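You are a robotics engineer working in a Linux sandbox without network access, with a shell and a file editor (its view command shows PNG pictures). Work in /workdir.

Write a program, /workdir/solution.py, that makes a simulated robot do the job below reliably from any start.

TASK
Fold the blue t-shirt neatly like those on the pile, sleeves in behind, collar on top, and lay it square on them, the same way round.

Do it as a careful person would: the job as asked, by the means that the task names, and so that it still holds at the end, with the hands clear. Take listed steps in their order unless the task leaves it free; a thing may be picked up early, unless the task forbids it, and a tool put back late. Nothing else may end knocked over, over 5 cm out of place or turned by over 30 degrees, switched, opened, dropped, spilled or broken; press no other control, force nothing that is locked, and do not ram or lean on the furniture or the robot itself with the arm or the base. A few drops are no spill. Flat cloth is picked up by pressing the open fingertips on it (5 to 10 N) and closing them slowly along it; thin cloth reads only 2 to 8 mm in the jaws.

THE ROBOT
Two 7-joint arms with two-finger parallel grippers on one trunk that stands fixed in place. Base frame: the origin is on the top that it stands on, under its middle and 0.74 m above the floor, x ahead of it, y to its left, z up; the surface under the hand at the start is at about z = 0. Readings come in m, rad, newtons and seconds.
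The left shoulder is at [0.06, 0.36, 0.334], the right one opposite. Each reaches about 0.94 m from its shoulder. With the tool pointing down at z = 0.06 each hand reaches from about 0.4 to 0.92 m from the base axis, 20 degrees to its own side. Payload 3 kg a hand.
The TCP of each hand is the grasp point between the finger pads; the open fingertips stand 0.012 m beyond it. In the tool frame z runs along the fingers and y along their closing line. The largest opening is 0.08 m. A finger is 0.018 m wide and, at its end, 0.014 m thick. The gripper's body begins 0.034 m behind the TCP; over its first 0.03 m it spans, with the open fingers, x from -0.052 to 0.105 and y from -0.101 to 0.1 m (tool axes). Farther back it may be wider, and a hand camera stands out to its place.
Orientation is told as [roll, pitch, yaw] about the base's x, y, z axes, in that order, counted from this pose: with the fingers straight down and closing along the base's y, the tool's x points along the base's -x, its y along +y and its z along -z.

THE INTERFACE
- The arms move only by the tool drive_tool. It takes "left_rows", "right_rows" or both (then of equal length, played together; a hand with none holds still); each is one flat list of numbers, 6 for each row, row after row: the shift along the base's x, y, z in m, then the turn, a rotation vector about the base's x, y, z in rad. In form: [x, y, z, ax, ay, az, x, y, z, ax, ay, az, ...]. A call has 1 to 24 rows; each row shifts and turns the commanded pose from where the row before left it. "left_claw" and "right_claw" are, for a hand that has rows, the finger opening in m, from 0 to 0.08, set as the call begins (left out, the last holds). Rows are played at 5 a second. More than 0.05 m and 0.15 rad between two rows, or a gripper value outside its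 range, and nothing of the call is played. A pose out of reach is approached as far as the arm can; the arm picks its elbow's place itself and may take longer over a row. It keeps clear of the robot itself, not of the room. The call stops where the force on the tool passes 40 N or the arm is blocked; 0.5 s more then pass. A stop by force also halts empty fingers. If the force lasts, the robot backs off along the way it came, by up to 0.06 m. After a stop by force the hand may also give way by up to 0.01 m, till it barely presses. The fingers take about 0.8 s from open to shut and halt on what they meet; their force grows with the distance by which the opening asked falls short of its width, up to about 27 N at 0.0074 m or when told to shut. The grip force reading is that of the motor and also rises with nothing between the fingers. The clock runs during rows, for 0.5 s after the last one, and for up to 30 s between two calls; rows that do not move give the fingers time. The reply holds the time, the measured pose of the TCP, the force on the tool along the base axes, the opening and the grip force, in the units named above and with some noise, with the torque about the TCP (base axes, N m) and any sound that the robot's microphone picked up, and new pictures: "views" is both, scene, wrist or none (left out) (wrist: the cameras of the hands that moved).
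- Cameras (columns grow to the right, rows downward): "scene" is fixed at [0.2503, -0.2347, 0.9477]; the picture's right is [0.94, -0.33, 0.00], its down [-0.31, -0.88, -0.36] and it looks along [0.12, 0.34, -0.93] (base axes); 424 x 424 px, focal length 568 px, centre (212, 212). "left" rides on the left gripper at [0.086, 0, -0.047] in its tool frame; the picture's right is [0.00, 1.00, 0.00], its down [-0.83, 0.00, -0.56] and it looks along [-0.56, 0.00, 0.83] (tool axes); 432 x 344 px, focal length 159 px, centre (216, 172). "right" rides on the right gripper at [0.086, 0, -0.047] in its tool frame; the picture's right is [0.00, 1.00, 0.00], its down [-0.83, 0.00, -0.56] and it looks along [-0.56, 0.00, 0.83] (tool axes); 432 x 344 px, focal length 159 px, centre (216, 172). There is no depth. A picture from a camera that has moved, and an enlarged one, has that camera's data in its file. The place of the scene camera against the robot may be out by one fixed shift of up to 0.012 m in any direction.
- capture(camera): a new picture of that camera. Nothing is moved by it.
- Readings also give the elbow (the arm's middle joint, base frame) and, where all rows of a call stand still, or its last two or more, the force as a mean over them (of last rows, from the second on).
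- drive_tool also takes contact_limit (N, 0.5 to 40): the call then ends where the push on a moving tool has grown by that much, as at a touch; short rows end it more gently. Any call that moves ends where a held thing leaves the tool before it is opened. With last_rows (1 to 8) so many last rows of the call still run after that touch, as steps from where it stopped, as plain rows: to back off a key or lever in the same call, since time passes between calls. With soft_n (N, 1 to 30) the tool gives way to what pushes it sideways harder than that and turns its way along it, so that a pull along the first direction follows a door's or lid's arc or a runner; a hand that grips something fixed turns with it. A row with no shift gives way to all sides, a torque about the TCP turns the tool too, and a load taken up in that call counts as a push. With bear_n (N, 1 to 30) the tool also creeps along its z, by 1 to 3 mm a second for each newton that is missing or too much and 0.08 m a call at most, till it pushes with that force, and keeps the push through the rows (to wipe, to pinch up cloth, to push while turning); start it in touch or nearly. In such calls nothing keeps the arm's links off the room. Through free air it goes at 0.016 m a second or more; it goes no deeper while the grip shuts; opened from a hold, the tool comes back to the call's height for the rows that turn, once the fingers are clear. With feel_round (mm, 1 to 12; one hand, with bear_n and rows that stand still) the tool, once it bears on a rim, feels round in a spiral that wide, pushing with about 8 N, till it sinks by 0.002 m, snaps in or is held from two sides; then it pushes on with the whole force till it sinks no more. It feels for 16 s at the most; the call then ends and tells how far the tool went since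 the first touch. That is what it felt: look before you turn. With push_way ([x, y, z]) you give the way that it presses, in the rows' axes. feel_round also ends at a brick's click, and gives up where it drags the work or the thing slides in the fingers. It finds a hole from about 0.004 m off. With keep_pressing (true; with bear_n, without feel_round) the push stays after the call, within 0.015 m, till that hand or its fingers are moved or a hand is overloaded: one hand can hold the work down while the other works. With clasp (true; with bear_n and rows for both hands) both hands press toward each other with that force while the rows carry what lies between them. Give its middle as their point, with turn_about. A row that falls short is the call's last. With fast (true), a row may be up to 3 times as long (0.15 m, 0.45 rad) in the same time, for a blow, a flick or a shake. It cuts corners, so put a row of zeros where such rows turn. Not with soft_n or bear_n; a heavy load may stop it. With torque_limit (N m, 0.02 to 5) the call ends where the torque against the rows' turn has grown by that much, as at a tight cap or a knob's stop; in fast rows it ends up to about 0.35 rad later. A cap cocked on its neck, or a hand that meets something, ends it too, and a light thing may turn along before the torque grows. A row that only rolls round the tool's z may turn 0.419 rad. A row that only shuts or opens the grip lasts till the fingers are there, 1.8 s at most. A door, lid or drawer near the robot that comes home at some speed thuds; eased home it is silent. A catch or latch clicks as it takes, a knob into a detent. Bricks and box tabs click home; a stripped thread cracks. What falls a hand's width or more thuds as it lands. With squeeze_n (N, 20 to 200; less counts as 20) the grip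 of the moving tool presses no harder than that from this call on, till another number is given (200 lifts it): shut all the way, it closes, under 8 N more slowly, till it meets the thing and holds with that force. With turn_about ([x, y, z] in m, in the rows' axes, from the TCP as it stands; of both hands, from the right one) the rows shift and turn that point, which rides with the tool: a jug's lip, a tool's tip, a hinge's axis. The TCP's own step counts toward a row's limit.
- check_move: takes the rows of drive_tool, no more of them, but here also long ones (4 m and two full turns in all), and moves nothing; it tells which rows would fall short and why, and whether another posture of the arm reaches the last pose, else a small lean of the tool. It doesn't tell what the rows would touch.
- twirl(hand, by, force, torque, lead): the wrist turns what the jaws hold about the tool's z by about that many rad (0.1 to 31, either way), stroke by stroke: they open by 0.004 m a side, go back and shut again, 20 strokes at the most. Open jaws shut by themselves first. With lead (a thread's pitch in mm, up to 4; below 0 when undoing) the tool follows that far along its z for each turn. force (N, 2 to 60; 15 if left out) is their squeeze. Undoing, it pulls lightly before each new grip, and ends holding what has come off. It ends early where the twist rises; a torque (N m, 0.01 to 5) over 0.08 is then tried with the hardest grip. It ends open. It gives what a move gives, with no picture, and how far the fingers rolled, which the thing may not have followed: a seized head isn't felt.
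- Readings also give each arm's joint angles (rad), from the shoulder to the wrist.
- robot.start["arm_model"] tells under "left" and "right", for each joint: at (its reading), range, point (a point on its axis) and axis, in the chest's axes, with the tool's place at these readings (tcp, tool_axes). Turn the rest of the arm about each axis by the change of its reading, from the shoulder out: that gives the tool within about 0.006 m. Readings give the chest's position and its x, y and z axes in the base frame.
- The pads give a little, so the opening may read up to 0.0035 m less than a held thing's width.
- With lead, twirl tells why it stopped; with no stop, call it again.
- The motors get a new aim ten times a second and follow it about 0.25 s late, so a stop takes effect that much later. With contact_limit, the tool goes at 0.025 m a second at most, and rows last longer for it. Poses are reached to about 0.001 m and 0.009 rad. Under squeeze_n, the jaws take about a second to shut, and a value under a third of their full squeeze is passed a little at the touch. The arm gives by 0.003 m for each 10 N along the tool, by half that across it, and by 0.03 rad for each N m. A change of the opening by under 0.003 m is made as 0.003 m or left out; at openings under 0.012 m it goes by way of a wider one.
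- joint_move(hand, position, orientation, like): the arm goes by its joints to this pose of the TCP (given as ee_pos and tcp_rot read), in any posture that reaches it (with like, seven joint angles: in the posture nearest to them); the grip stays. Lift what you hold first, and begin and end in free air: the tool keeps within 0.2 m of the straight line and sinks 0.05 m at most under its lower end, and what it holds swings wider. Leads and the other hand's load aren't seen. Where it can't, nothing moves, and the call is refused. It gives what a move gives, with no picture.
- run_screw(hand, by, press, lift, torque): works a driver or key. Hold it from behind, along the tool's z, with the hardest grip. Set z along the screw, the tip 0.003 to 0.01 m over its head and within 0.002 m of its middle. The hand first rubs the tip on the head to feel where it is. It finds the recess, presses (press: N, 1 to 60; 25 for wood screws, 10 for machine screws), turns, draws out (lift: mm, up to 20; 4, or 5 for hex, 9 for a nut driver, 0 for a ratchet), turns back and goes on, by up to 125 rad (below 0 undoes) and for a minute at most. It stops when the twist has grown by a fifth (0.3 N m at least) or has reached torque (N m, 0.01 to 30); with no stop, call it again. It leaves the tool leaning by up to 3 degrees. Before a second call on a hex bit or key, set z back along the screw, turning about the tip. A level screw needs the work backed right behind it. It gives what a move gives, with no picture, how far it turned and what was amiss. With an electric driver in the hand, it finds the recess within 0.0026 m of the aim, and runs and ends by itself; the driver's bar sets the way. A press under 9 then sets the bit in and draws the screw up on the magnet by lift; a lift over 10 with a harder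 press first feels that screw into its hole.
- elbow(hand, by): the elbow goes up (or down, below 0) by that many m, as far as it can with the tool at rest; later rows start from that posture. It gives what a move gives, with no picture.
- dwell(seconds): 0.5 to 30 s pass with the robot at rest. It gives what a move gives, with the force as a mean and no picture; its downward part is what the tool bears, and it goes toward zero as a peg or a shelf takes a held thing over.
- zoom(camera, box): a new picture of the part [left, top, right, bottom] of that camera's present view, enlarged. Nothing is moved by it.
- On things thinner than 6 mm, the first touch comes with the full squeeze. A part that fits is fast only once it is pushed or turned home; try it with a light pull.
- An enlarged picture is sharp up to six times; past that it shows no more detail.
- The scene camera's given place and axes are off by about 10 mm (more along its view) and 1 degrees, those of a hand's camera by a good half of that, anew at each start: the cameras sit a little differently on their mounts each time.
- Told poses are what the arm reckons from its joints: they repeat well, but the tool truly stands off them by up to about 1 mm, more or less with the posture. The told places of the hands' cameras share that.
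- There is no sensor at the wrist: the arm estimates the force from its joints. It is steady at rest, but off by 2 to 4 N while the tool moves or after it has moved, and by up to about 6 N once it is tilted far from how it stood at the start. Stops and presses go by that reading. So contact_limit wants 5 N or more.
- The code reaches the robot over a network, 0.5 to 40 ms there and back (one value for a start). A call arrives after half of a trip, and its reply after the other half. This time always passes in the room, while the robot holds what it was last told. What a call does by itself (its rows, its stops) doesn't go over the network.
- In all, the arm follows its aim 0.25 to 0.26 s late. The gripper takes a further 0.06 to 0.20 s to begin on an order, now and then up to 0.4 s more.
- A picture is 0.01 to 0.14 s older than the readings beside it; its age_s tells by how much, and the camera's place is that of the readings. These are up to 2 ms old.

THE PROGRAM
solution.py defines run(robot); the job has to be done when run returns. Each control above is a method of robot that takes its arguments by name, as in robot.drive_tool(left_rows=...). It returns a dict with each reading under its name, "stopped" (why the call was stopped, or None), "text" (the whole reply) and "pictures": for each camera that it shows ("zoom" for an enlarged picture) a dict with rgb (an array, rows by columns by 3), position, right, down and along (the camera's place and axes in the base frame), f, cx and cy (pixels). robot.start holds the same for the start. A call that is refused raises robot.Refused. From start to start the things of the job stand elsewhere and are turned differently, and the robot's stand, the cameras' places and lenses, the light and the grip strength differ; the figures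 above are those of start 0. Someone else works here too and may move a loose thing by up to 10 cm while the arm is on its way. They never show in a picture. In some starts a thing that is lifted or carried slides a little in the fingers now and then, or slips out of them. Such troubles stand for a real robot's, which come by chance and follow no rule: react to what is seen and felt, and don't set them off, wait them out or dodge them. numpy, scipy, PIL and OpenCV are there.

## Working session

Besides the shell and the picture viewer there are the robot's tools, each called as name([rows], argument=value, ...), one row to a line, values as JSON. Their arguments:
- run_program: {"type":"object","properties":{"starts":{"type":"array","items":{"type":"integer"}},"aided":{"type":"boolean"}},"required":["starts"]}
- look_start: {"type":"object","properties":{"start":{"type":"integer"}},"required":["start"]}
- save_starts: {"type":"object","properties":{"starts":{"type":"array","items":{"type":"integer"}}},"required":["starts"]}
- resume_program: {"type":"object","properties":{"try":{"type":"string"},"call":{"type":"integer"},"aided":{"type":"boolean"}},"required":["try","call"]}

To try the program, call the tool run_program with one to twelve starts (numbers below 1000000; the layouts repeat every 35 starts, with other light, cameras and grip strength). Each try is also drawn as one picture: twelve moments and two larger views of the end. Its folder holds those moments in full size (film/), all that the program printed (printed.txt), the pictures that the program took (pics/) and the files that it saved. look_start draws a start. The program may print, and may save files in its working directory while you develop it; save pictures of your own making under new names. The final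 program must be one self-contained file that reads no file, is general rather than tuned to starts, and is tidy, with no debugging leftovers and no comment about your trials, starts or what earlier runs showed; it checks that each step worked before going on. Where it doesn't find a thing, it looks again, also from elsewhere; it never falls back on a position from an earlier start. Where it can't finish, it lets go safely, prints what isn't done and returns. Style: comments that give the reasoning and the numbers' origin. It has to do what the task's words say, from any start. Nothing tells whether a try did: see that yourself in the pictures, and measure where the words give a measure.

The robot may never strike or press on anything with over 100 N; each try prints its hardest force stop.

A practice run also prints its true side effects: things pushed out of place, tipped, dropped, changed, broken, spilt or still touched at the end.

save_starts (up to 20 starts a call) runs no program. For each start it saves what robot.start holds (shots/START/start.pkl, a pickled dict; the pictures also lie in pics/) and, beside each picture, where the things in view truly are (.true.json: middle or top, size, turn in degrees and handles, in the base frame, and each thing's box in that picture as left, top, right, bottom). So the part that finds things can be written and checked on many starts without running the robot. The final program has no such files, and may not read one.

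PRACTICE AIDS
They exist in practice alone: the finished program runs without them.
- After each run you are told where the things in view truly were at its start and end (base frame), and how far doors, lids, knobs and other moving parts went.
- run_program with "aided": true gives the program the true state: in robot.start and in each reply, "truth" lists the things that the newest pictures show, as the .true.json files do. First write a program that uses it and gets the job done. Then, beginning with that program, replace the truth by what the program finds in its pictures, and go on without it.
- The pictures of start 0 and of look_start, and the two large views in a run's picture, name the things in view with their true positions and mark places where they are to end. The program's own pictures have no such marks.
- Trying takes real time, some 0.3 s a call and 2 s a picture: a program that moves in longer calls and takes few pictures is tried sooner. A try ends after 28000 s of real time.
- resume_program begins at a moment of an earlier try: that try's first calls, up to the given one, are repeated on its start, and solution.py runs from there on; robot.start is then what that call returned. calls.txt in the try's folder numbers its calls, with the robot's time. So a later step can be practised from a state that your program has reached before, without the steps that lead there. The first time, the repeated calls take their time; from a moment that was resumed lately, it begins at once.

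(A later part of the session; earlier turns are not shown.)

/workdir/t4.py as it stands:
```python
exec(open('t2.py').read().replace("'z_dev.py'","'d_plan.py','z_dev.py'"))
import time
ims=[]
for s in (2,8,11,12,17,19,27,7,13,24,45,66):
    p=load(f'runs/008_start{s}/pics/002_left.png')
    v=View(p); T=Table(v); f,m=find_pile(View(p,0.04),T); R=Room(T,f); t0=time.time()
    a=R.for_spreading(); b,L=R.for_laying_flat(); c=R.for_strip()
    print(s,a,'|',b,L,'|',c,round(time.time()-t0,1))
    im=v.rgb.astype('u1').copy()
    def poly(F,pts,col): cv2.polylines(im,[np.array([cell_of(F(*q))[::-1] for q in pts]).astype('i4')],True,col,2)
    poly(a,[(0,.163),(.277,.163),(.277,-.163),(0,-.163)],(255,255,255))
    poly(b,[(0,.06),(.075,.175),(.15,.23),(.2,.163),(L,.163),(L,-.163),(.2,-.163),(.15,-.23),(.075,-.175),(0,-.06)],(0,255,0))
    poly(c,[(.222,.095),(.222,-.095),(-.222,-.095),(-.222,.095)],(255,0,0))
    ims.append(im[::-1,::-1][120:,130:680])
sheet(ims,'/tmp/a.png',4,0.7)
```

```bash
cd /workdir && cat src/e_job.py
```

```text
# ---------------------------------------------------------------- the job

PARK = {"left": way([0.45, 0.3, 0.4], -1.0, (0.0, 0.0)), "right": way([0.42, -0.45, 0.38], 0.5, (0.0, 0.0))}
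LOOKOUTS = np.array([(0.5, 0.05), (0.45, 0.3), (0.45, -0.15)])
ROUNDS = 12                           # looks at the shirt, each with one step after it; four do when all goes well


class Job:
    def __init__(self, robot):
        self.robot = robot
        self.arms = Arms(robot)
        self.eye = Eye(self.arms)
        self.room = None
        self.misses = 0               # pinches in a row that caught nothing
        self.side_folds = 0           # times that the sides were folded in

    # ------------------------------------------------------------ looking

    def look_from(self, pose, region=None):
        """A picture from the left hand. The right one first goes out of its way, unless it holds the shirt."""
        arms = self.arms
        paths = {"left": [pose]}
        if not arms.holds("right") and distance(arms.position["right"], PARK["right"][:3]) > 0.02:
            waiting = at(arms.position["left"][:2] + [0.0, 0.04], max(arms.position["left"][2], 0.3))
            paths = {"left": [way(waiting), pose], "right": [PARK["right"]]}
        paths["left"].append(pose)    # a row at rest, for a sharp picture
        arms.go(paths, step=0.1, claw=0.08, within=0.1)
        return self.eye.picture(region=region)

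    def survey(self):
        """Finds the table and the pile, and measures the camera's error on the pile's print. The overview."""
        for xy in LOOKOUTS:
            overview = self.look_from(self.eye.over(xy, 0.6))
            table = Table(View(overview))
            pile = find_pile(View(overview, PILE_TOP), table)
            if pile:
                break
        else:
            raise Trouble("the pile was not found")
        sightings = []
        for xy, height, yaw in ((xy, 0.6, 0.0), ((0.38, 0.2), 0.5, -2.8), ((0.45, 0.3), 0.5, -1.4),
                                ((0.55, 0.3), 0.32, 0.0), ((0.55, 0.4), 0.52, 0.0)):
            picture = self.look_from(self.eye.over(xy, height, yaw), square(pile.origin, 0.17, PILE_TOP))
            arcs = View(picture, PILE_TOP).arcs & (np.abs(pile.local(GRID)) < 0.09).all(-1)
            if area(arcs) > 0.0035:
                sightings.append((picture, GRID[arcs].mean(0)))
        if len(sightings) >= 3:
            self.eye.calibrate(sightings)
        overview, picture = (self.eye.corrected(p, self.eye.error) for p in (overview, picture))
        table = Table(View(overview))
        self.room = Room(table, find_pile(View(picture, PILE_TOP), table) or pile)
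        log("pile", pile, self.room.pile, "table", table.far, np.degrees(bearing(table.out)), len(sightings))  # dev
        return overview

    def shirt_in(self, picture):
        """The largest piece of cloth beside the pile, or None."""
        view = View(picture)
        camera = picture["position"]
        above = camera[:2] + (GRID - camera[:2]) * (1 - PILE_TOP / camera[2])     # the pile also hides the table behind it
        free = (np.minimum(self.room.off_pile(GRID), self.room.off_pile(above)) > 0.012) & (self.room.table.beyond(GRID) < 0.04)
        found = blobs(opened(view.cloth & free, 0.003), 0.01)
        return Shirt(view, found[0]) if found else None

    def look_at(self, xy, half=0.31, height=0.52):
        picture = self.look_from(self.eye.facing(xy, height), square(xy, half))
        keep("look", picture)  # dev
        return self.shirt_in(picture)

    def find_shirt(self, xy):
        """The shirt, in the middle of a picture. It is looked for where it is expected, then all over the table."""
        lookouts = list(LOOKOUTS)
        for _ in range(3):
            shirt = None if xy is None else self.look_at(xy)
            if shirt and distance(shirt.middle, xy) < 0.08:
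                break
            while lookouts and not shirt:
                shirt = self.shirt_in(self.look_from(self.eye.over(lookouts.pop(0), 0.6)))
            if not shirt:
                break
            xy = shirt.middle
        return shirt

    def look_at_pile(self, z):
        middle = self.room.pile.origin
        picture = self.look_from(self.eye.facing(middle, 0.52), square(middle, 0.25, z))
        keep("pile" if z == PILE_TOP else "end", picture)  # dev
        return View(picture, z)

    def has_moved(self, shirt, hand, place):
        """Whether a hand that hovers over a place sees bare table well inside the shirt's outline."""
        picture = self.eye.picture(hand)
        keep("over" + hand[0], picture)  # dev
        plain = ~grown(~shirt.mask | shirt.arcs, 0.02)
        return area(View(picture).bare & plain & (distance(GRID, place) < 0.06)) > 0.001

    # ------------------------------------------------------------ handling

    def pinch(self, shirt, places, yaws, opening, low=0.014, over=0.16, splay=0.0):
        """Presses the open fingertips on the cloth and shuts them along it.

        They touch the table with the TCP at 0.013 m; `low` gives some 5 N on two layers."""
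        arms = self.arms
        mark(places.values())  # dev
        out, aside = {h: np.zeros(2) for h in places}, 0.0
        if len(places) == 2:          # hands that end close together come in from their own sides
            line = places["left"] - places["right"]
            out, aside = {h: SIDE[h] * unit(line) for h in HANDS}, max(0.17 - np.linalg.norm(line) / 2, 0.0)
        tilts = {h: level_jaws(h, places[h], yaws[h], wrist_toward(splay * out[h])) for h in places}
        arms.go({h: [way(at(places[h] + aside * out[h], 0.3), yaws[h], tilts[h]),
                     way(at(places[h], over)), way(at(places[h], 0.07))] for h in places}, step=0.09, claw=opening)
        if any([self.has_moved(shirt, h, places[h]) for h in places]):
            raise Trouble("the shirt has moved")
        # A leaning finger touches with its corner, 0.009 m off its middle. After a miss it presses harder.
        lows = {h: low + 0.009 * np.linalg.norm(tilts[h]) - 0.0008 * min(self.misses, 2) for h in places}
        with suppress(Stopped):
            arms.go({h: [way(at(places[h], lows[h] + above)) for above in (0.022, 0.01, 0.005, 0.002, 0.0)] for h in places})
        for _ in range(3):            # a stop by force halts the fingers, and eases the push
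            with suppress(Stopped):
                arms.set_jaws(0.0, places)
                break
        self.misses += 1
        self.check_hold(places)
        self.misses = 0

    def check_hold(self, hands=HANDS):
        for hand in hands:
            if not self.arms.holds(hand):
                raise Trouble(f"the {hand} hand holds no cloth")

    def lift(self, height, spread=0.0, shift=0.0):
        held, apart = self.arms.position, unit(self.arms.span())
        self.arms.go({h: [way(at(held[h][:2] + SIDE[h] * spread * apart + shift, height))] for h in HANDS})
        self.check_hold()

    def stretch(self, span, pull):
        """Draws the hands apart to that span, or till the cloth pulls with `pull` newtons more. Half the span reached."""
        arms = self.arms
        more = (span - np.linalg.norm(arms.span())) / 2 * unit(arms.span())
        with suppress(Stopped):
            arms.go({h: [way(arms.position[h] + SIDE[h] * at(more, 0.0))] for h in HANDS}, step=0.02, contact_limit=pull)
        self.check_hold()
        return np.linalg.norm(arms.span()) / 2

    def let_go(self, onward, opening=0.03):
        """Opens the jaws. The cloth's end stands upright in them, so they leave onward and stroke it down."""
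        arms = self.arms
        snap(self, "laid")  # dev
        self.check_hold()
        arms.set_jaws(opening)
        ends = {h: arms.position[h][:2] + onward for h in HANDS}
        arms.go({h: [way(at(ends[h], arms.position[h][2] + 0.008)), way(at(ends[h], arms.position[h][2] + 0.06)),
                     way(at(ends[h], 0.22))] for h in HANDS}, step=0.07, within=0.05)

    def put_down(self):
        """Sets down on the free table whatever the hands still hold, opens them and raises them."""
        arms = self.arms
        held = [h for h in HANDS if arms.holds(h)]
        if held and max(arms.position[h][2] for h in held) > 0.06:
            free = [h for h in HANDS if h not in held]
            middle = np.mean([arms.position[h][:2] for h in held], 0)
            frame = self.room.for_spreading()
            with suppress(Trouble):
                for hand in free:
                    arms.go({hand: [way(at(arms.position[hand][:2], 0.3)), PARK[hand]]}, step=0.07, claw=0.08, within=0.1)
                arms.go({h: [way(at(arms.position[h][:2] - middle + frame(a), z)) for a, z in ((0.05, 0.4), (0.22, 0.09))]
                         for h in held}, within=0.1)
        with suppress(Trouble):
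            arms.set_jaws(0.04)
            arms.go({h: [way(at(arms.position[h][:2], max(arms.position[h][2], 0.25)))] for h in HANDS}, within=0.1)

    def beside(self, hand, frame, half, point, splay=0.0):
        """One hand's waypoint for a point (along, height[, forward tilt]) of a path side by side.

        Next to the pile the hand is tipped away from it, and then raised as far as it takes to clear table and pile."""
        s = SIDE[hand]
        place = frame(point[0], s * half)
        away = unit(place - self.room.pile.origin) * (self.room.off_pile(place) > 0.03)
        for tip in (0.0, 0.1, 0.2, 0.3):
            waypoint = way(at(place, point[1]), wrist_yaw(hand, place, frame.angle - s * QUARTER),
                           wrist_toward(sum(point[2:]) * frame.along + s * splay * frame.across + tip * away))
            points = underside(hand, waypoint)
            over_pile = self.room.off_pile(points) < 0.012
            if not (over_pile & (points[:, 2] < PILE_TOP + 0.012)).any():
                break
        waypoint[2] += max(np.max(0.012 + PILE_TOP * over_pile - points[:, 2]), 0.0)
        return waypoint

    def abreast(self, frame, half, profile, splay=0.0, step=0.045):
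        """The hands go side by side, `half` off the frame's line, through a profile.

        On the way to its first point they circle their common middle, so that they keep their distance."""
        arms = self.arms
        paths = {h: [self.beside(h, frame, half, point, splay) for point in profile] for h in HANDS}
        angle = frame.angle + wrap(bearing(arms.span()) - QUARTER - frame.angle)
        begin = np.r_[(arms.position["left"] + arms.position["right"]) / 2, angle, np.linalg.norm(arms.span()) / 2]
        end = np.r_[frame(profile[0][0]), profile[0][1], frame.angle, half]
        for h in HANDS:
            arc = []
            for part in np.linspace(0, 1, 2 + int(abs(frame.angle - angle) / 0.35))[1:-1]:
                x, y, z, turned, reach = begin + part * (end - begin)
                arc.append(self.beside(h, Frame((x, y), turned), reach, (0.0, z), splay))
                arc[-1][3] = arms.yaw[h] + part * (paths[h][0][3] - arms.yaw[h])
            paths[h] = arc + paths[h]
        arms.go(paths, step)
        self.check_hold()

    # ------------------------------------------------------------ the steps; each tells where it left the shirt

    def spread(self, shirt):
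        """Takes the heap by its two ends, lets it fall open between the hands and lays it down, lower edge first."""
        frame = self.room.for_spreading()
        tips = {h: shirt.inside(tip, 0.023) for h, tip in shirt.far_tips().items()}
        yaws = yaws_for(tips)
        yaws["left"] += 0.85
        self.pinch(shirt, tips, yaws, 0.048, low=0.0148, over=0.2)
        self.lift(0.22, 0.012, 0.3 * (frame(0.05) - (tips["left"] + tips["right"]) / 2))
        self.abreast(frame, max(np.linalg.norm(self.arms.span()) / 2, 0.15), [(-0.02, 0.43)], step=0.05)
        half = self.stretch(0.44, 10.0)
        self.abreast(frame, half, [(-0.075, 0.37), (-0.04, 0.29), (0.15, 0.115), (0.245, 0.03)], step=0.05)
        self.let_go(0.015 * frame.along, 0.035)
        return frame(0.14)

    def lay_flat(self, shirt):
        """Takes the hem by its corners and draws the shirt out away from the robot, which turns it over."""
        corners = shirt.near_hem()
        hem = Frame(corners["right"], bearing(corners["left"] - corners["right"]) - QUARTER)
        inward, sideways, opening, half = V["hem"]
        places = {h: corners[h] + inward * hem.along - sideways * SIDE[h] * hem.across for h in HANDS}
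        yaws = {h: wrist_yaw(h, places[h], hem.angle - SIDE[h] * V["hemyaw"]) for h in HANDS}
        frame = self.room.for_laying_flat()
        log("hem", hem, distance(corners["left"], corners["right"]), "flat", frame)  # dev
        self.pinch(shirt, places, yaws, opening)
        self.lift(0.2, 0.0, 0.08 * hem.along)
        self.abreast(frame, half, [(0.05, 0.5), (-0.035, 0.48), (-0.02, 0.43), (LENGTH - 0.105, 0.09, 0.275), (LENGTH - 0.04, 0.03, 0.55)])
        self.let_go(0.035 * frame.along)
        return frame(0.2)

    def take_fold_line(self, shirt):
        """The right hand pinches the shoulder and draws the shirt in; the left one looks and pinches the hem.

        Tells how long the cloth is between them."""
        arms = self.arms
        shoulder, down = shirt.shoulder_point()
        span = LENGTH - down - 0.018
        places = {"right": shoulder, "left": shoulder + span * shirt.chest.along}
        folded = shirt.chest.local(shirt.corner(shirt.chest, 1, -1))[1] > -0.11 and np.diff(shirt.strip()[1][-4:]).mean() < 0.25
        drawn = self.room.for_drawing_in(shoulder, places["left"])
        arms.go({"left": [PARK["left"]]}, step=0.1, within=0.1)
        self.pinch(shirt, {"right": shoulder}, yaws_for(places), 0.03)
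        line = Frame(drawn, bearing(places["left"] - drawn))
        arms.go({"right": [way(at(shoulder + 0.3 * (drawn - shoulder), 0.035), tilt=(0.0, 0.0)),
                           way(at(drawn, 0.045), wrist_yaw("right", drawn, line.angle))]}, step=0.03, within=0.06)
        for last in (False, False, True):
            self.check_hold(["right"])
            try:
                shirt = self.look_at(line(0.33), 0.19, 0.42)
                if not shirt:
                    raise Trouble("the hem does not show")
                places = {"right": arms.position["right"][:2], "left": shirt.hem_point(line, 0.008 if folded else V["flap"])(-0.018)}
                log("span", round(span, 3), distance(places["left"], places["right"]).round(3), "folded", folded)  # dev
                self.pinch(shirt, {"left": places["left"]}, yaws_for(places), 0.03)
                return span
            except Trouble as trouble:  # dev
                log("TROUBLE", trouble)  # dev
                if last:
                    raise
                arms.go({"left": [way(at(arms.position["left"][:2], 0.3))]}, claw=0.04, within=0.1)

    def fold_sides(self, shirt):
        """Hangs the shirt from the line of its right fold, so that the right side drops behind. Laid down
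        left edge first, out and back again, it comes to lie on both its sides."""
        frame = self.room.for_strip()
        span = self.take_fold_line(shirt)
        self.side_folds += 1
        apart = unit(self.arms.span())
        self.lift(0.15, 0.003, 0.03 * (apart + left_of(apart)))
        sweep = Frame(frame(0.2 - span / 2, -FOLD), frame.angle - QUARTER)
        w = V["width"]
        self.abreast(sweep, np.linalg.norm(self.arms.span()) / 2, [(0.16 - w, 0.38)])
        half = self.stretch(span + V["taut"], 6.0)
        log("strip at", frame, "half", round(half, 3))  # dev
        snap(self, "hang")  # dev
        self.abreast(sweep, half, [(0.15 - w, 0.33), (-w - 0.023, w - 0.002)] + V["clay"](w), step=0.035)
        self.let_go(0.015 * sweep.along, 0.025)
        return frame.origin

    def stack(self, shirt):
        """Hangs the strip from its middle, so that the lower half drops behind, and lays it onto the pile, collar first."""
        self.room.pile = find_pile(self.look_at_pile(PILE_TOP), self.room.table) or self.room.pile
        pile = self.room.pile
        strip, edges = shirt.strip()
        log("strip", strip, "print", strip.local(shirt.chest.origin), "edges", *edges[::3], "pile", pile)  # dev
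        half, splay = 0.048, 0.33
        places = {h: strip(0.226, s * (half - 0.001)) for h, s in SIDE.items()}
        self.pinch(shirt, places, yaws_for(places), 0.06, splay=splay)
        self.lift(0.08)
        self.lift(PILE_TOP + 0.27, 0.001)
        snap(self, "hang")  # dev
        self.abreast(pile, half, [(-0.12, PILE_TOP + 0.25)], splay, step=0.04)
        for height, tilt in [(0.03, 0.4)] + [(h, 0.0) for h in np.arange(0.03, 0.1, 0.01)]:
            last = (0.093 - 0.6 * (height - 0.03), PILE_TOP + height, tilt)
            if self.arms.reaches("right", self.beside("right", pile, half, last, splay)):
                break
        log("last", last)  # dev
        self.abreast(pile, half, [(-0.12, PILE_TOP + 0.215), (-0.045, PILE_TOP + 0.155),
                                  (last[0] - 0.035, last[1] + 0.03, tilt / 2), last], splay, step=0.03)
        self.let_go(0.02 * pile.along)

    def flaws(self):
        """What is amiss with the shirt on the pile."""
        pile = self.room.pile
        view = self.look_at_pile(PILE_TOP + 0.012)
        found = blobs(opened(view.cloth & (self.room.off_pile(GRID) < 0.1), 0.003), 0.02)
        top = Shirt(view, found[0]) if found else None
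        if not top or not top.chest:
            return ["its front does not show on the pile"]
        out = (np.abs(pile.local(top.border)) - PILE_SIZE / 2).max()
        along, across = pile.local(top.chest.origin)
        log("end out", out.round(3), "print", round(along, 3), round(across, 3), np.degrees(top.chest.angle - pile.angle).round())  # dev
        checks = ((out > 0.018, f"it sticks out over the pile by {out:.3f} m"),
                  (max(abs(along - 0.01), abs(across)) > 0.025, "it lies off the pile's middle"),
                  (abs(wrap(top.chest.angle - pile.angle)) > 0.2, "it lies askew"))
        return [flaw for amiss, flaw in checks if amiss]

    def next_step(self, shirt):
        if shirt.is_laid_out():
            return self.stack if shirt.is_strip() or self.side_folds >= 3 else self.fold_sides
        return self.lay_flat if shirt.near_hem() else self.spread

    def do(self):
        """Looks at the shirt and takes it one step further, till it lies on the pile. Tells what is amiss then."""
        shirt = self.shirt_in(self.survey())
        place = shirt.middle if shirt else None
        for _ in range(ROUNDS):
            shirt = self.find_shirt(place)
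            if not shirt:
                return ["the shirt was not found"]
            step = self.next_step(shirt)
            stage(step.__name__)  # dev
            try:
                place = step(shirt)
            except Trouble as trouble:
                print(f"{step.__name__}: {trouble}; looking again")
                log("TROUBLE", trouble); snap(self, "trouble")  # dev
                self.put_down()
                place = shirt.middle
            if place is None:
                return self.flaws()
        return ["the shirt is not folded"]


def run(robot):
    job = Job(robot)
    try:
        amiss = job.do()
    except (Trouble, robot.Refused) as trouble:
        amiss = [str(trouble)]
        job.put_down()
    last_look(job)  # dev
    with suppress(Trouble, robot.Refused):
        job.arms.go({hand: [PARK[hand]] for hand in HANDS}, step=0.1, within=0.1)
    print("Not done: " + "; ".join(amiss) if amiss else "The shirt lies folded on the pile.")
```

```bash
cd /workdir && cat src/a_head.py src/b_arms.py src/x8.py
```

```text
"""Fold a crumpled t-shirt and lay it on the pile of folded ones."""
from contextlib import suppress

import cv2
import numpy as np
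from scipy import ndimage
from scipy.optimize import least_squares
from scipy.spatial.transform import Rotation

HANDS = ("left", "right")
SIDE = {"left": 1.0, "right": -1.0}
OTHER = {"left": "right", "right": "left"}
UP = np.array([0.0, 0.0, 1.0])
QUARTER = np.pi / 2

# The robot, from its description.
SHOULDER = {"left": np.array([0.06, 0.36]), "right": np.array([0.06, -0.36])}
MAST = np.array([0.01, 0.0])          # foot of the camera mast between the arms
CAMERA_AT = np.array([0.086, 0.0, -0.047])
CAMERA_AXES = np.array([[0.0, 1.0, 0.0], [-0.827, 0.0, -0.562], [-0.562, 0.0, 0.827]]).T
TOOL_DOWN = np.diag([-1.0, 1.0, -1.0])   # the tool's axes at roll = pitch = yaw = 0

# The garment, measured in pictures of it lying flat (m). "Along" counts from the hem.
LENGTH = 0.435
HALF_WIDTH = 0.157
PILE_SIZE = np.array([0.229, 0.189])  # a folded shirt, along and across
PILE_TOP = 0.048
FOLD = 0.088                          # the side folds, from the middle line
HALF_COLLAR = 0.0535                  # the collar's two points, from the middle line


class Trouble(Exception):
    """A step did not come out as meant."""


class Stopped(Trouble):
    """The robot ended a move by itself."""


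def unit(v):
    return v / np.linalg.norm(v)


def heading(angle):
    return np.array([np.cos(angle), np.sin(angle)])


def bearing(v):
    return np.arctan2(v[1], v[0])


def left_of(v):
    return np.array([-v[1], v[0]])


def distance(xy, place):
    return np.linalg.norm(xy - place, axis=-1)


def wrap(angle):
    return (angle + np.pi) % (2 * np.pi) - np.pi


def at(xy, z):
    return np.array([xy[0], xy[1], z])


class Frame:
    """A place and a direction on the table; frame(a, b) lies a along it and b to its left."""

    def __init__(self, origin, angle):
        self.origin, self.angle = np.asarray(origin, float), float(angle)
        self.along = heading(angle)
        self.across = left_of(self.along)

    def __call__(self, a, b=0.0):
        return self.origin + np.multiply.outer(a, self.along) + np.multiply.outer(b, self.across)

    def local(self, xy):
        return (np.asarray(xy)[..., :2] - self.origin) @ np.stack([self.along, self.across], 1)

    def __repr__(self):
        return f"({self.origin[0]:.3f}, {self.origin[1]:.3f}) at {np.degrees(self.angle):.0f} deg"


# ---------------------------------------------------------------- arms

def leaned(hand, position, tilt, margin):
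    """The tilt (a level rotation vector) with as much lean added as keeps the place in reach.

    The wrist is 0.21 m from the TCP and works from 0.21 to 0.69 m off its shoulder. So it gives way
    outward close to a shoulder or to the mast, and stays behind at full stretch. At the table's
    height the tool stays as upright as it can, so that both fingers touch."""
    z = position[2]
    wrist = position[:2] - 0.2 * left_of(tilt)
    radius = distance(wrist, SHOULDER[hand])
    nearest = np.interp(z, [0.02, 0.06], [0.215, 0.31]) + margin
    farthest = 0.06 + np.sqrt(0.695 ** 2 - min(abs(z - 0.124), 0.6) ** 2) - margin
    lean = (max(nearest - radius, 0) - max(radius - farthest, 0)) * unit(wrist - SHOULDER[hand])
    for post, gap in ((MAST, np.interp(z, [0.03, 0.13], [0.12, 0.21])), (SHOULDER[OTHER[hand]], 0.24 + margin)):
        lean += max(gap - distance(wrist, post), 0) * unit(wrist - post)
    tilt = tilt + left_of(lean) / 0.205
    return tilt * 1.2 / max(np.linalg.norm(tilt), 1.2)


def level_jaws(hand, place, yaw, tilt):
    """The tilt for a pinch. What lean the reach asks for is made about the closing line, so that both fingers touch."""
    lean = leaned(hand, at(place, 0.014), tilt, 0.005) - tilt
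    closing = left_of(heading(yaw))
    if abs(lean @ closing) > 0.3 * np.linalg.norm(lean):
        return tilt + closing * np.clip(lean @ lean / (lean @ closing), -0.45, 0.45)
    return tilt


def way(position, yaw=None, tilt=None):
    """A waypoint: the TCP's place, its yaw and its tilt; what is left out stays as it was."""
    return np.r_[position, np.nan if yaw is None else yaw, (np.nan, np.nan) if tilt is None else tilt]


def wrist_toward(direction):
    """The tilt that brings the wrist this way (a level vector, as long as the angle)."""
    return left_of(direction)


def turned_by(yaw, tilt):
    return Rotation.from_rotvec(np.r_[tilt, 0.0]) * Rotation.from_rotvec(yaw * UP)


def orientation(hand, waypoint, margin=0.0):
    return turned_by(waypoint[3], leaned(hand, waypoint[:3], waypoint[4:], margin))


def underside(hand, waypoint):
    """Points of the fingertips and of the gripper body's lower face at a waypoint."""
    points = [[x, y, -0.034] for x in np.linspace(-0.052, 0.105, 6) for y in np.linspace(-0.1, 0.1, 7)] + [[0.0, 0.0, 0.016]]
    return waypoint[:3] + orientation(hand, waypoint).apply(np.array(points) @ TOOL_DOWN)


def wrist_yaw(hand, xy, yaw):
    """The same yaw, give or take whole turns, nearest to the middle of the last joint's range."""
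    middle = bearing(xy - SHOULDER[hand]) - SIDE[hand] * np.pi / 4
    return middle + wrap(yaw - middle)


def yaws_for(places):
    """Yaws that turn the hands' cameras away from each other; the jaws then close across the pair."""
    pair = bearing(places["left"] - places["right"])
    return {hand: wrist_yaw(hand, places[hand], pair + np.pi * (hand == "left")) for hand in HANDS}


class Arms:
    """Moves through waypoints, and the readings after the last move."""

    def __init__(self, robot):
        self.robot = robot
        self.yaw = {hand: robot.start[hand + "_tcp_rot"][2] for hand in HANDS}
        self.tilt = {hand: np.zeros(2) for hand in HANDS}
        self.read(robot.start)

    def read(self, reply):
        self.position = {hand: np.array(reply[hand + "_ee_pos"]) for hand in HANDS}
        self.rotation = {hand: Rotation.from_euler("xyz", reply[hand + "_tcp_rot"]) for hand in HANDS}
        self.force = {hand: np.array(reply[hand + "_ft_force"]) for hand in HANDS}
        self.opening = {hand: reply[hand + "_opening"] for hand in HANDS}
        for hand in HANDS:
            _, _, z, w = self.rotation[hand].as_quat()
            self.yaw[hand] += wrap(2 * np.arctan2(z, w) - self.yaw[hand])

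    def stations(self, paths, step):
        """The waypoints with as many between them as it takes rows; the hands pass theirs together."""
        found = {hand: [way(self.position[hand], self.yaw[hand], self.tilt[hand])] for hand in paths}
        for k in range(max(map(len, paths.values()))):
            last = {hand: found[hand][-1] for hand in paths}
            goal = {hand: path[min(k, len(path) - 1)] for hand, path in paths.items()}
            goal = {hand: np.where(np.isnan(goal[hand]), last[hand], goal[hand]) for hand in paths}
            count = max(max(distance(goal[hand][:3], last[hand][:3]) / step,
                            distance(goal[hand][3:], last[hand][3:]) / min(6 * step, 0.33)) for hand in paths)
            for hand in paths:
                found[hand] += list(np.linspace(last[hand], goal[hand], max(int(np.ceil(count - 0.01)), 1) + 1)[1:])
        return {hand: np.array(found[hand][1:]) for hand in paths}

    def rows(self, hand, stations, margin=0.0):
        """The rows from the hand's pose through these stations, within the limits of a fast row."""
        position, rotation = self.position[hand], self.rotation[hand]
        rows = []
        for station in stations:
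            shift = station[:3] - position
            turn = (orientation(hand, station, margin) * rotation.inv()).as_rotvec()
            shift *= 0.149 / max(np.linalg.norm(shift), 0.149)
            turn *= 0.44 / max(np.linalg.norm(turn), 0.44)
            rows.append(np.r_[shift, turn])
            position, rotation = position + shift, Rotation.from_rotvec(turn) * rotation
        return np.array(rows)

    def drive(self, rows, claw=None, **order):
        order.update({hand + "_rows": rows[hand].ravel().tolist() for hand in rows})
        if claw is not None:
            order.update({hand + "_claw": claw for hand in rows})
        if any((np.linalg.norm(part.reshape(-1, 2, 3), axis=2) > [0.0499, 0.149]).any() for part in rows.values()):
            order["fast"] = True
        reply = self.robot.drive_tool(**order)
        self.read(reply)
        log_move(self, reply)  # dev
        if reply["stopped"]:
            raise Stopped(reply["stopped"])

    def go(self, paths, step=0.045, claw=None, within=0.008, **order):
        """Moves the hands through their waypoints, by `step` metres a row at the most.

        A call ends at a row that falls short. The move then goes on from there with more lean."""
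        ahead = self.stations(paths, step)
        self.tilt.update({hand: ahead[hand][-1, 4:] for hand in paths})
        margin = 0.0
        while len(next(iter(ahead.values()))):
            self.drive({hand: self.rows(hand, ahead[hand][:24], margin) for hand in paths}, claw, **order)
            off = np.max([distance(ahead[hand][:24, :3], self.position[hand]) for hand in paths], 0)
            done = len(off)
            if off[-1] > within:
                done, margin = off.argmin(), margin + 0.025
                if margin > 0.06:
                    raise Trouble(f"a hand fell short by {off[-1]:.3f} m")
            ahead = {hand: ahead[hand][done:] for hand in paths}

    def reaches(self, hand, waypoint):
        turn = (orientation(hand, waypoint) * self.rotation[hand].inv()).as_rotvec()
        row = np.r_[waypoint[:3] - self.position[hand], turn]
        return "stretched" not in self.robot.check_move(**{hand + "_rows": row.tolist()})["text"]

    def set_jaws(self, opening, hands=HANDS):
        self.drive({hand: np.zeros((1, 6)) for hand in hands}, opening)

    def holds(self, hand):
        """Empty jaws read 0; a single layer of this cloth reads about a millimetre."""
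        return 0.0006 < self.opening[hand] < 0.015

    def span(self):
        """The level line from the right hand to the left one."""
        return (self.position["left"] - self.position["right"])[:2]


OLD=lambda w:[(0.057-w,w-0.027),(-0.05,0.075,0.15),(0.0,0.035,0.3)]
LOW=lambda w:[(0.025-w,0.115,0.15),(-0.11,0.065,0.4),(-0.07,0.045,0.4),(0.0,0.033,0.3)]
MID=lambda w:[(0.035-w,0.125,0.2),(-0.085,0.065,0.45),(-0.045,0.043,0.45),(0.0,0.033,0.3)]
V=dict(hem=(0.014,0.014,0.04,0.151),hemyaw=0.785,flap=0.076,width=0.169,taut=0.01,clay=LOW)
B=dict(hem=(0.008,0.012,0.034,0.15)); E=dict(hem=(0.005,0.014,0.036,0.142),hemyaw=0.0)
V.update({142:dict(),148:dict(clay=MID),152:dict(B),159:dict(E,clay=MID),147:dict(B,clay=MID),153:dict(E),
 144:dict(clay=OLD),141:dict(B),143:dict(E),146:dict(clay=MID),149:dict(E,clay=OLD),154:dict(B,clay=MID)}.get(START,{}))
```

```bash
cd /workdir && cat mock2.py; cat v.py; cat layouts.json | head -c 1500; echo; cat tables.json | head -c 1500; ls runs | tail -14; ls
```

```text
exec(open('mock.py').read().split("if __name__")[0])
import glob,pickle,time
for run_,s in(('013',135),('013',132)):
    os.chdir('/workdir'); m=Mock(30); ov=load(f'runs/{run_}_start{s}/pics/002_left.png'); K=pickle.load(open(f'runs/{run_}_start{s}/kept.pkl','rb'))
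    os.makedirs('/tmp/mk',exist_ok=True); os.chdir('/tmp/mk')
    pics=[ov]*6+[K[t] for t in('heap','s1','flat','flat2','strip','end','end','end')]
    lf=Job.look_from
    def look(j,*a,**k):
        lf(j,*a,**k); return pics.pop(0)
    Job.look_from=look; Job.has_moved=lambda *a:False; cal=Eye.calibrate; Eye.calibrate=lambda *a:0
    t=time.time(); run(m); print(time.time()-t,m.t,len(pics)); Job.look_from=lf
"""v.py RUN tag[,tag] [starts] : ortho views (tags heap s1 flat strip end) or raw pictures"""
import sys,pickle
exec(open('t4.py').read().split('import time')[0])
def kept(run,s):
    d=f'runs/{run}_start{s}'
    if os.path.exists(d+'/kept.pkl'): return pickle.load(open(d+'/kept.pkl','rb'))
    K={f.split('/k_')[1][:-4]:pickle.load(open(f,'rb')) for f in glob.glob(d+'/k_*.pkl')}
    if 'pile' in K: K['pilepic']=K.pop('pile')
    if 'pose' in K: K['pile']=K['pose']
    return K
def ortho(p,c,ang,half,n,z=0.004,gamma=0.65):
    F=Frame(c,ang); a,b=np.meshgrid(np.linspace(half,-half,n),np.linspace(half,-half,n),indexing='ij')
    Q=F(a,0*a)+np.multiply.outer(b,F.across); u,v=project(p,np.dstack([Q,0*a+z]))
    im=cv2.remap(p['rgb'],u.astype('f4'),v.astype('f4'),cv2.INTER_CUBIC); im=(255*(im/255.)**gamma).astype('u1')
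    return im,lambda q:tuple(int(round(x)) for x in ((half-F.local(q))/(2*half)*(n-1))[::-1])
def tile(K,tag,n):
    if tag not in K: return np.zeros((n,n,3),'u1')
    p=K[tag]
    if tag.rstrip('0123456789_') in('heap','s','flat','strip','end'):
        if tag.startswith('end'):
            c,ang=K['pile']; im,px=ortho(p,c,ang,.17,n,.058); F=Frame(c,ang)
            cv2.polylines(im,[np.array([px(F(i*.1145,j*.0945)) for i,j in((1,1),(1,-1),(-1,-1),(-1,1))])],True,(0,255,0),1); return im
        m=View(p).cloth
        if 'pile' in K: m=m&(distance(GRID,K['pile'][0])>.16)
        m=blobs(m,.005); c=GRID[m[0]].mean(0) if m else np.array([.35,0])
        im,px=ortho(p,c,0,.17 if tag=='heap' else .29,n)
        for q in p.get('marks',[]): cv2.circle(im,px(q),3,(255,0,0),-1)
        return im
    im=(255*(p['rgb']/255.)**.7).astype('u1'); return cv2.resize(im,(n,int(n*im.shape[0]/im.shape[1])),interpolation=cv2.INTER_AREA)
if __name__=='__main__':
    run=sys.argv[1]; tags=sys.argv[2].split(',')
    starts=sys.argv[3].split(',') if len(sys.argv)>3 and sys.argv[3]!='all' else sorted((d.split('start')[1] for d in glob.glob(f'runs/{run}_start*')),key=int)
    n=int(sys.argv[4]) if len(sys.argv)>4 else 320
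    ims=[];lab=[]
    for s in starts:
        try: K=kept(run,s)
        except Exception: continue
        for t in tags:
            if t in K or len(tags)>1: ims.append(tile(K,t,n)); lab.append(f'{s} {t}')
    sheet(ims,'/tmp/a.png',int(sys.argv[5]) if len(sys.argv)>5 else 4 if len(tags) in(1,2,4) else len(tags),1,lab)
{"0": {"pile": [0.382, 0.271, 0.15707963267948966], "heap": [0.331, -0.024], "neck": [0.239, -0.029]}, "1": {"pile": [0.384, 0.317, 0.47123889803846897], "heap": [0.404, -0.038], "neck": [0.321, 0.002]}, "2": {"pile": [0.549, 0.193, -0.8377580409572782], "heap": [0.253, 0.055], "neck": [0.23, 0.145]}, "3": {"pile": [0.411, 0.35, 0.06981317007977318], "heap": [0.28, 0.098], "neck": [0.189, 0.109]}, "4": {"pile": [0.438, 0.498, -0.05235987755982989], "heap": [0.381, 0.13], "neck": [0.289, 0.13]}, "5": {"pile": [0.473, 0.316, 0.017453292519943295], "heap": [0.341, 0.055], "neck": [0.265, 0.107]}, "6": {"pile": [0.381, 0.334, -0.17453292519943295], "heap": [0.368, -0.027], "neck": [0.276, -0.024]}, "7": {"pile": [0.387, 0.145, 0.20943951023931956], "heap": [0.391, -0.215], "neck": [0.301, -0.193]}, "8": {"pile": [0.541, 0.245, -0.3665191429188092], "heap": [0.223, 0.094], "neck": [0.164, 0.165]}, "9": {"pile": [0.351, 0.39, 0.10471975511965978], "heap": [0.359, 0.08], "neck": [0.276, 0.12]}, "10": {"pile": [0.426, 0.332, 0.19198621771937624], "heap": [0.403, 0.07], "neck": [0.317, 0.102]}, "11": {"pile": [0.518, 0.234, -1.117010721276371], "heap": [0.26, 0.076], "neck": [0.209, 0.153]}, "12": {"pile": [0.596, 0.249, -0.5410520681182421], "heap": [0.281, 0.046], "neck": [0.211, 0.106]}, "14": {"pile": [0.384, 0.397, -0.06981317007977318], "heap": [0.27, -0.035], "neck": [0.181, -0.009]}, "15": {"pile": [0.442, 0.394, 0.29670597283903605], "heap": [0.401, 0.062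], "neck": [0.328, 0.
{"11": [0.416, -0.785, 0.848], "12": [0.42, -0.785, 0.848], "13": [0.516, 0.0, 0.564], "17": [0.408, -0.803, 0.848], "19": [0.468, -0.785, 0.304], "2": [0.42, -0.785, 0.848], "24": [0.616, 0.0, 0.66], "27": [0.412, -0.785, 0.848], "10": [0.624, 0.0, 0.524], "31": [0.568, 0.0, 0.496], "7": [0.608, -0.017, 0.72], "8": [0.416, -0.785, 0.848], "5": [0.624, 0.0, 0.54], "15": [0.624, -0.017, 0.492], "20": [0.632, 0.0, 0.544], "30": [0.62, 0.017, 0.616], "33": [0.612, -0.017, 0.512], "4": [0.62, -0.017, 0.436], "28": [0.568, 0.0, 0.492], "1": [0.624, -0.017, 0.584], "3": [0.576, 0.0, 0.492], "6": [0.616, 0.017, 0.556], "9": [0.568, 0.0, 0.512], "14": [0.572, 0.0, 0.564]}013_start135
013_start138
014_start141
014_start142
014_start143
014_start144
014_start146
014_start147
014_start148
014_start149
014_start152
014_start153
014_start154
014_start159
build.sh
dev.py
layouts.json
mock.py
mock2.py
ortho0.py
pics
runs
sheet.py
shots
solution.py
src
src_012
src_013
start0
t1.py
t10.py
t11.py
t12.py
t13.py
t14.py
t15.py
t16.py
t17.py
t18.py
t19.py
t2.py
t3.py
t4.py
t5.py
t6.py
t7.py
t8.py
t9.py
tables.json
v.py
```

```bash
cd /workdir && for s in 142 143 146 149 153 144 141 154; do echo "== $s"; grep -B1 "TEXT" runs/014_start$s/log.txt | cut -c1-330 | head -12; done
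```

```text
== 142
[  807  93.2]  | l [ 0.488 -0.062  0.047] y-169 F[-1.9 -1.8 -1.7] o2.8 | r [ 0.149 -0.133  0.058] y23 F[-0.3 -0.3 -0.9] o3.7
   TEXT ['right hand out of reach, approached as far as the arm can: row 1 (row 1: joint 1, 4 at its end (1 is at the shoulder); short by 0.013 m and 0.052 rad)']
[  815  94.1]  | l [ 0.496 -0.053  0.084] y-169 F[-0.1 -1.7 -0.3] o2.8 | r [ 0.153 -0.128  0.075] y24 F[0.3 1.6 0.5] o3.7
   TEXT ['right hand out of reach, approached as far as the arm can: row 2 (row 2: joint 1 at its end (1 is at the shoulder); short by 0.023 m and 0.035 rad)']
[  822  94.8]  | l [ 0.495 -0.054  0.083] y-169 F[-0.2 -0.5  0.8] o2.8 | r [ 0.154 -0.126  0.077] y24 F[-0.3  0.2  1.8] o3.7
   TEXT ['right hand out of reach, approached as far as the arm can: row 1 (row 1: joint 1 at its end (1 is at the shoulder); short by 0.019 m and 0.07 rad)']
--
[  833  95.8]  | l [ 0.486 -0.041  0.121] y-169 F[-0.2 -0.4 -0.3] o2.8 | r [ 0.154 -0.126  0.077] y24 F[ 0.1 -0.2  0.9] o3.7
   TEXT ['right hand out of reach, approached as far as the arm can: row 1 (row 1: joint 1 at its end (1 is at the shoulder); short by 0.044 m and 0.262 rad)']
--
[ 1082 123.0] stopped in row 3 (left hand): the force on the tool changed by as much as was asked; the commanded pose now lies on the row's line, as far along as the tool got | l [0.114 0.177 0.432] y-70 F[ 1.8 -8.2  0.8] o4.6 | r [ 0.247 -0.191  0.43 ] y110 F[-3.1  7.4 -1. ] o2.8
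   TEXT ["stopped in row 3 (left hand): the force on the tool changed by as much as was asked; the commanded pose now lies on the row's line, as far along as the tool got"]
== 143
[ 1006 123.3]  | l [0.352 0.16  0.167] y-120 F[ 0.4 -1.7  0.7] o2.4 | r [ 0.18  -0.185  0.189] y60 F[-0.4  2.3  0. ] o3.6
   TEXT ['right hand out of reach, approached as far as the arm can: row 9 (row 9: joint 1, 2 at its end (1 is at the shoulder); short by 0.032 m and 0.052 rad)']
[ 1014 124.0]  | l [0.352 0.158 0.168] y-120 F[-1.  -1.4 -1. ] o2.4 | r [ 0.179 -0.185  0.188] y60 F[-0.1  1.6 -0.1] o3.6
   TEXT ['right hand out of reach, approached as far as the arm can: row 1 (row 1: joint 1, 2 at its end (1 is at the shoulder); short by 0.031 m and 0.14 rad)']
[ 1021 124.7]  | l [0.352 0.159 0.166] y-120 F[ 0.6 -2.1 -0.1] o2.4 | r [ 0.179 -0.185  0.188] y60 F[-0.2  1.7  0.2] o3.6
   TEXT ["right hand out of reach, approached as far as the arm can: row 1 (row 1: the arm would meet the robot's body; short by 0.03 m and 0.244 rad)"]
--
[ 1082 133.7]  | l [ 0.379 -0.126  0.441] y-61 F[-0.1 -0.3 -0.9] o79.9 | r [ 0.42 -0.45  0.38] y29 F[-0.9 -0.6  2.2] o79.7
   TEXT ['left hand out of reach, approached as far as the arm can: row 9 (row 9: the arm would meet the other arm; short by 0.021 m and 0.052 rad)']
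== 146
[ 1135 157.2]  | l [0.403 0.148 0.168] y-125 F[-0.3 -0.4 -0.1] o2.3 | r [ 0.198 -0.161  0.176] y55 F[ 0.4 -1.2 -1. ] o3.2
   TEXT ['right hand out of reach, approached as far as the arm can: row 9 (row 9: joint 1, 2 at its end (1 is at the shoulder); short by 0.013 m and 0.017 rad)']
[ 1140 158.2]  | l [0.403 0.148 0.166] y-125 F[ 1.  -1.7 -0.4] o2.3 | r [ 0.197 -0.16   0.175] y55 F[ 0.5 -0.1 -1. ] o3.2
   TEXT ["right hand out of reach, approached as far as the arm can: row 1 (row 1: the arm would meet the robot's body; short by 0.011 m and 0.105 rad)"]
[ 1145 158.9]  | l [0.403 0.148 0.167] y-125 F[ 0.3 -0.9 -1.8] o2.3 | r [ 0.197 -0.16   0.175] y55 F[ 0.6 -0.1 -1. ] o3.2
   TEXT ["right hand out of reach, approached as far as the arm can: row 1 (row 1: the arm would meet the robot's body; short by 0.011 m and 0.227 rad)"]
== 149
[  753  91.2]  | l [ 0.533 -0.153  0.047] y-186 F[ 1.7  1.2 -0.4] o0.0 | r [ 0.148 -0.116  0.043] y-6 F[ 0.6 -0.5 -0.5] o3.9
   TEXT ["right hand out of reach, approached as far as the arm can: row 1 (row 1: the arm would meet the robot's body; short by 0.028 m and 0.122 rad)"]
--
[  895 113.9]  | l [0.327 0.026 0.194] y43 F[ 1.4  1.7 -0.8] o40.0 | r [0.543 0.001 0.204] y174 F[ 1.4 -1.1 -0.7] o39.8
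   TEXT ['left hand out of reach, approached as far as the arm can: row 3 (row 3: the arm would meet the other arm; short by 0.011 m and 0.0 rad)']
--
[  944 125.3]  | l [0.328 0.025 0.171] y42 F[1.7 0.6 0.3] o40.0 | r [0.542 0.002 0.205] y173 F[0.1 0.8 0.6] o39.8
   TEXT ['left hand out of reach, approached as far as the arm can: row 3 (row 3: the arm would meet the other arm; short by 0.035 m and 0.0 rad)']
--
[  976 136.4]  | l [0.329 0.025 0.215] y43 F[ 0.4 -0.2 -0.2] o40.0 | r [0.544 0.002 0.25 ] y174 F[ 0.8 -0.4  0.1] o39.8
   TEXT ['left hand out of reach, approached as far as the arm can: row 4 (row 4: the arm would meet the other arm; short by 0.035 m and 0.0 rad)']
== 153
[ 1059 143.5]  | l [ 0.358 -0.106  0.434] y-65 F[ 0.1  0.5 -2.5] o80.0 | r [ 0.42 -0.45  0.38] y29 F[-0.6 -2.  -0.8] o80.0
   TEXT ['left hand out of reach, approached as far as the arm can: row 7 (row 7: the arm would meet the other arm; short by 0.029 m and 0.105 rad)']
--
[ 1236 173.8]  | l [ 0.354 -0.112  0.438] y-64 F[ 0.2  1.3 -2.6] o79.6 | r [ 0.42  -0.449  0.38 ] y28 F[-1.3 -1.5 -1.4] o80.0
   TEXT ['left hand out of reach, approached as far as the arm can: row 7 (row 7: the arm would meet the other arm; short by 0.021 m and 0.07 rad)']
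--
[ 1354 191.1]  | l [ 0.282 -0.049  0.284] y-30 F[ 0.8  0.8 -0.5] o4.6 | r [ 0.363 -0.097  0.318] y150 F[-2.2  0.6 -3.1] o4.4
   TEXT ['left hand out of reach, approached as far as the arm can: row 6 (row 6: the arm would meet the other arm; short by 0.032 m and 0.0 rad)']
[ 1360 191.8]  | l [ 0.281 -0.049  0.308] y-30 F[ 1.6 -0.6 -4.7] o4.6 | r [ 0.365 -0.098  0.319] y150 F[-0.1 -0.5 -1.2] o4.4
   TEXT ['left hand out of reach, approached as far as the arm can: row 1 (row 1: the arm would meet the other arm; short by 0.009 m and 0.0 rad)']
--
[ 1405 197.8]  | l [0.215 0.199 0.308] y-59 F[-4.6 -3.3  3.6] o4.4 | r [0.271 0.105 0.303] y123 F[ 2.7  1.5 -7.2] o4.4
== 144
[ 1032 130.6]  | l [0.523 0.542 0.126] y-94 F[-1.6  0.4 -0.7] o30.1 | r [0.497 0.445 0.119] y87 F[ 0.6 -3.9  0.8] o29.9
   TEXT ['right hand out of reach, approached as far as the arm can: row 1 (row 1: the arm is stretched; short by 0.022 m and 0.035 rad)']
[ 1034 131.5]  | l [0.524 0.543 0.126] y-94 F[-1.2 -0.3 -0.5] o30.1 | r [0.511 0.442 0.125] y86 F[-1.4 -1.5  0.9] o29.9
   TEXT ['right hand out of reach, approached as far as the arm can: row 1 (row 1: the arm is stretched; short by 0.008 m and 0.052 rad)']
[ 1036 132.4]  | l [0.523 0.542 0.125] y-94 F[-0.5 -0.6 -0.7] o30.1 | r [0.515 0.44  0.126] y87 F[ 0.4 -3.2 -2.1] o29.9
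   TEXT ['right hand out of reach, approached as far as the arm can: row 1 (row 1: the arm is stretched; short by 0.004 m and 0.052 rad)']
== 141
== 154
```

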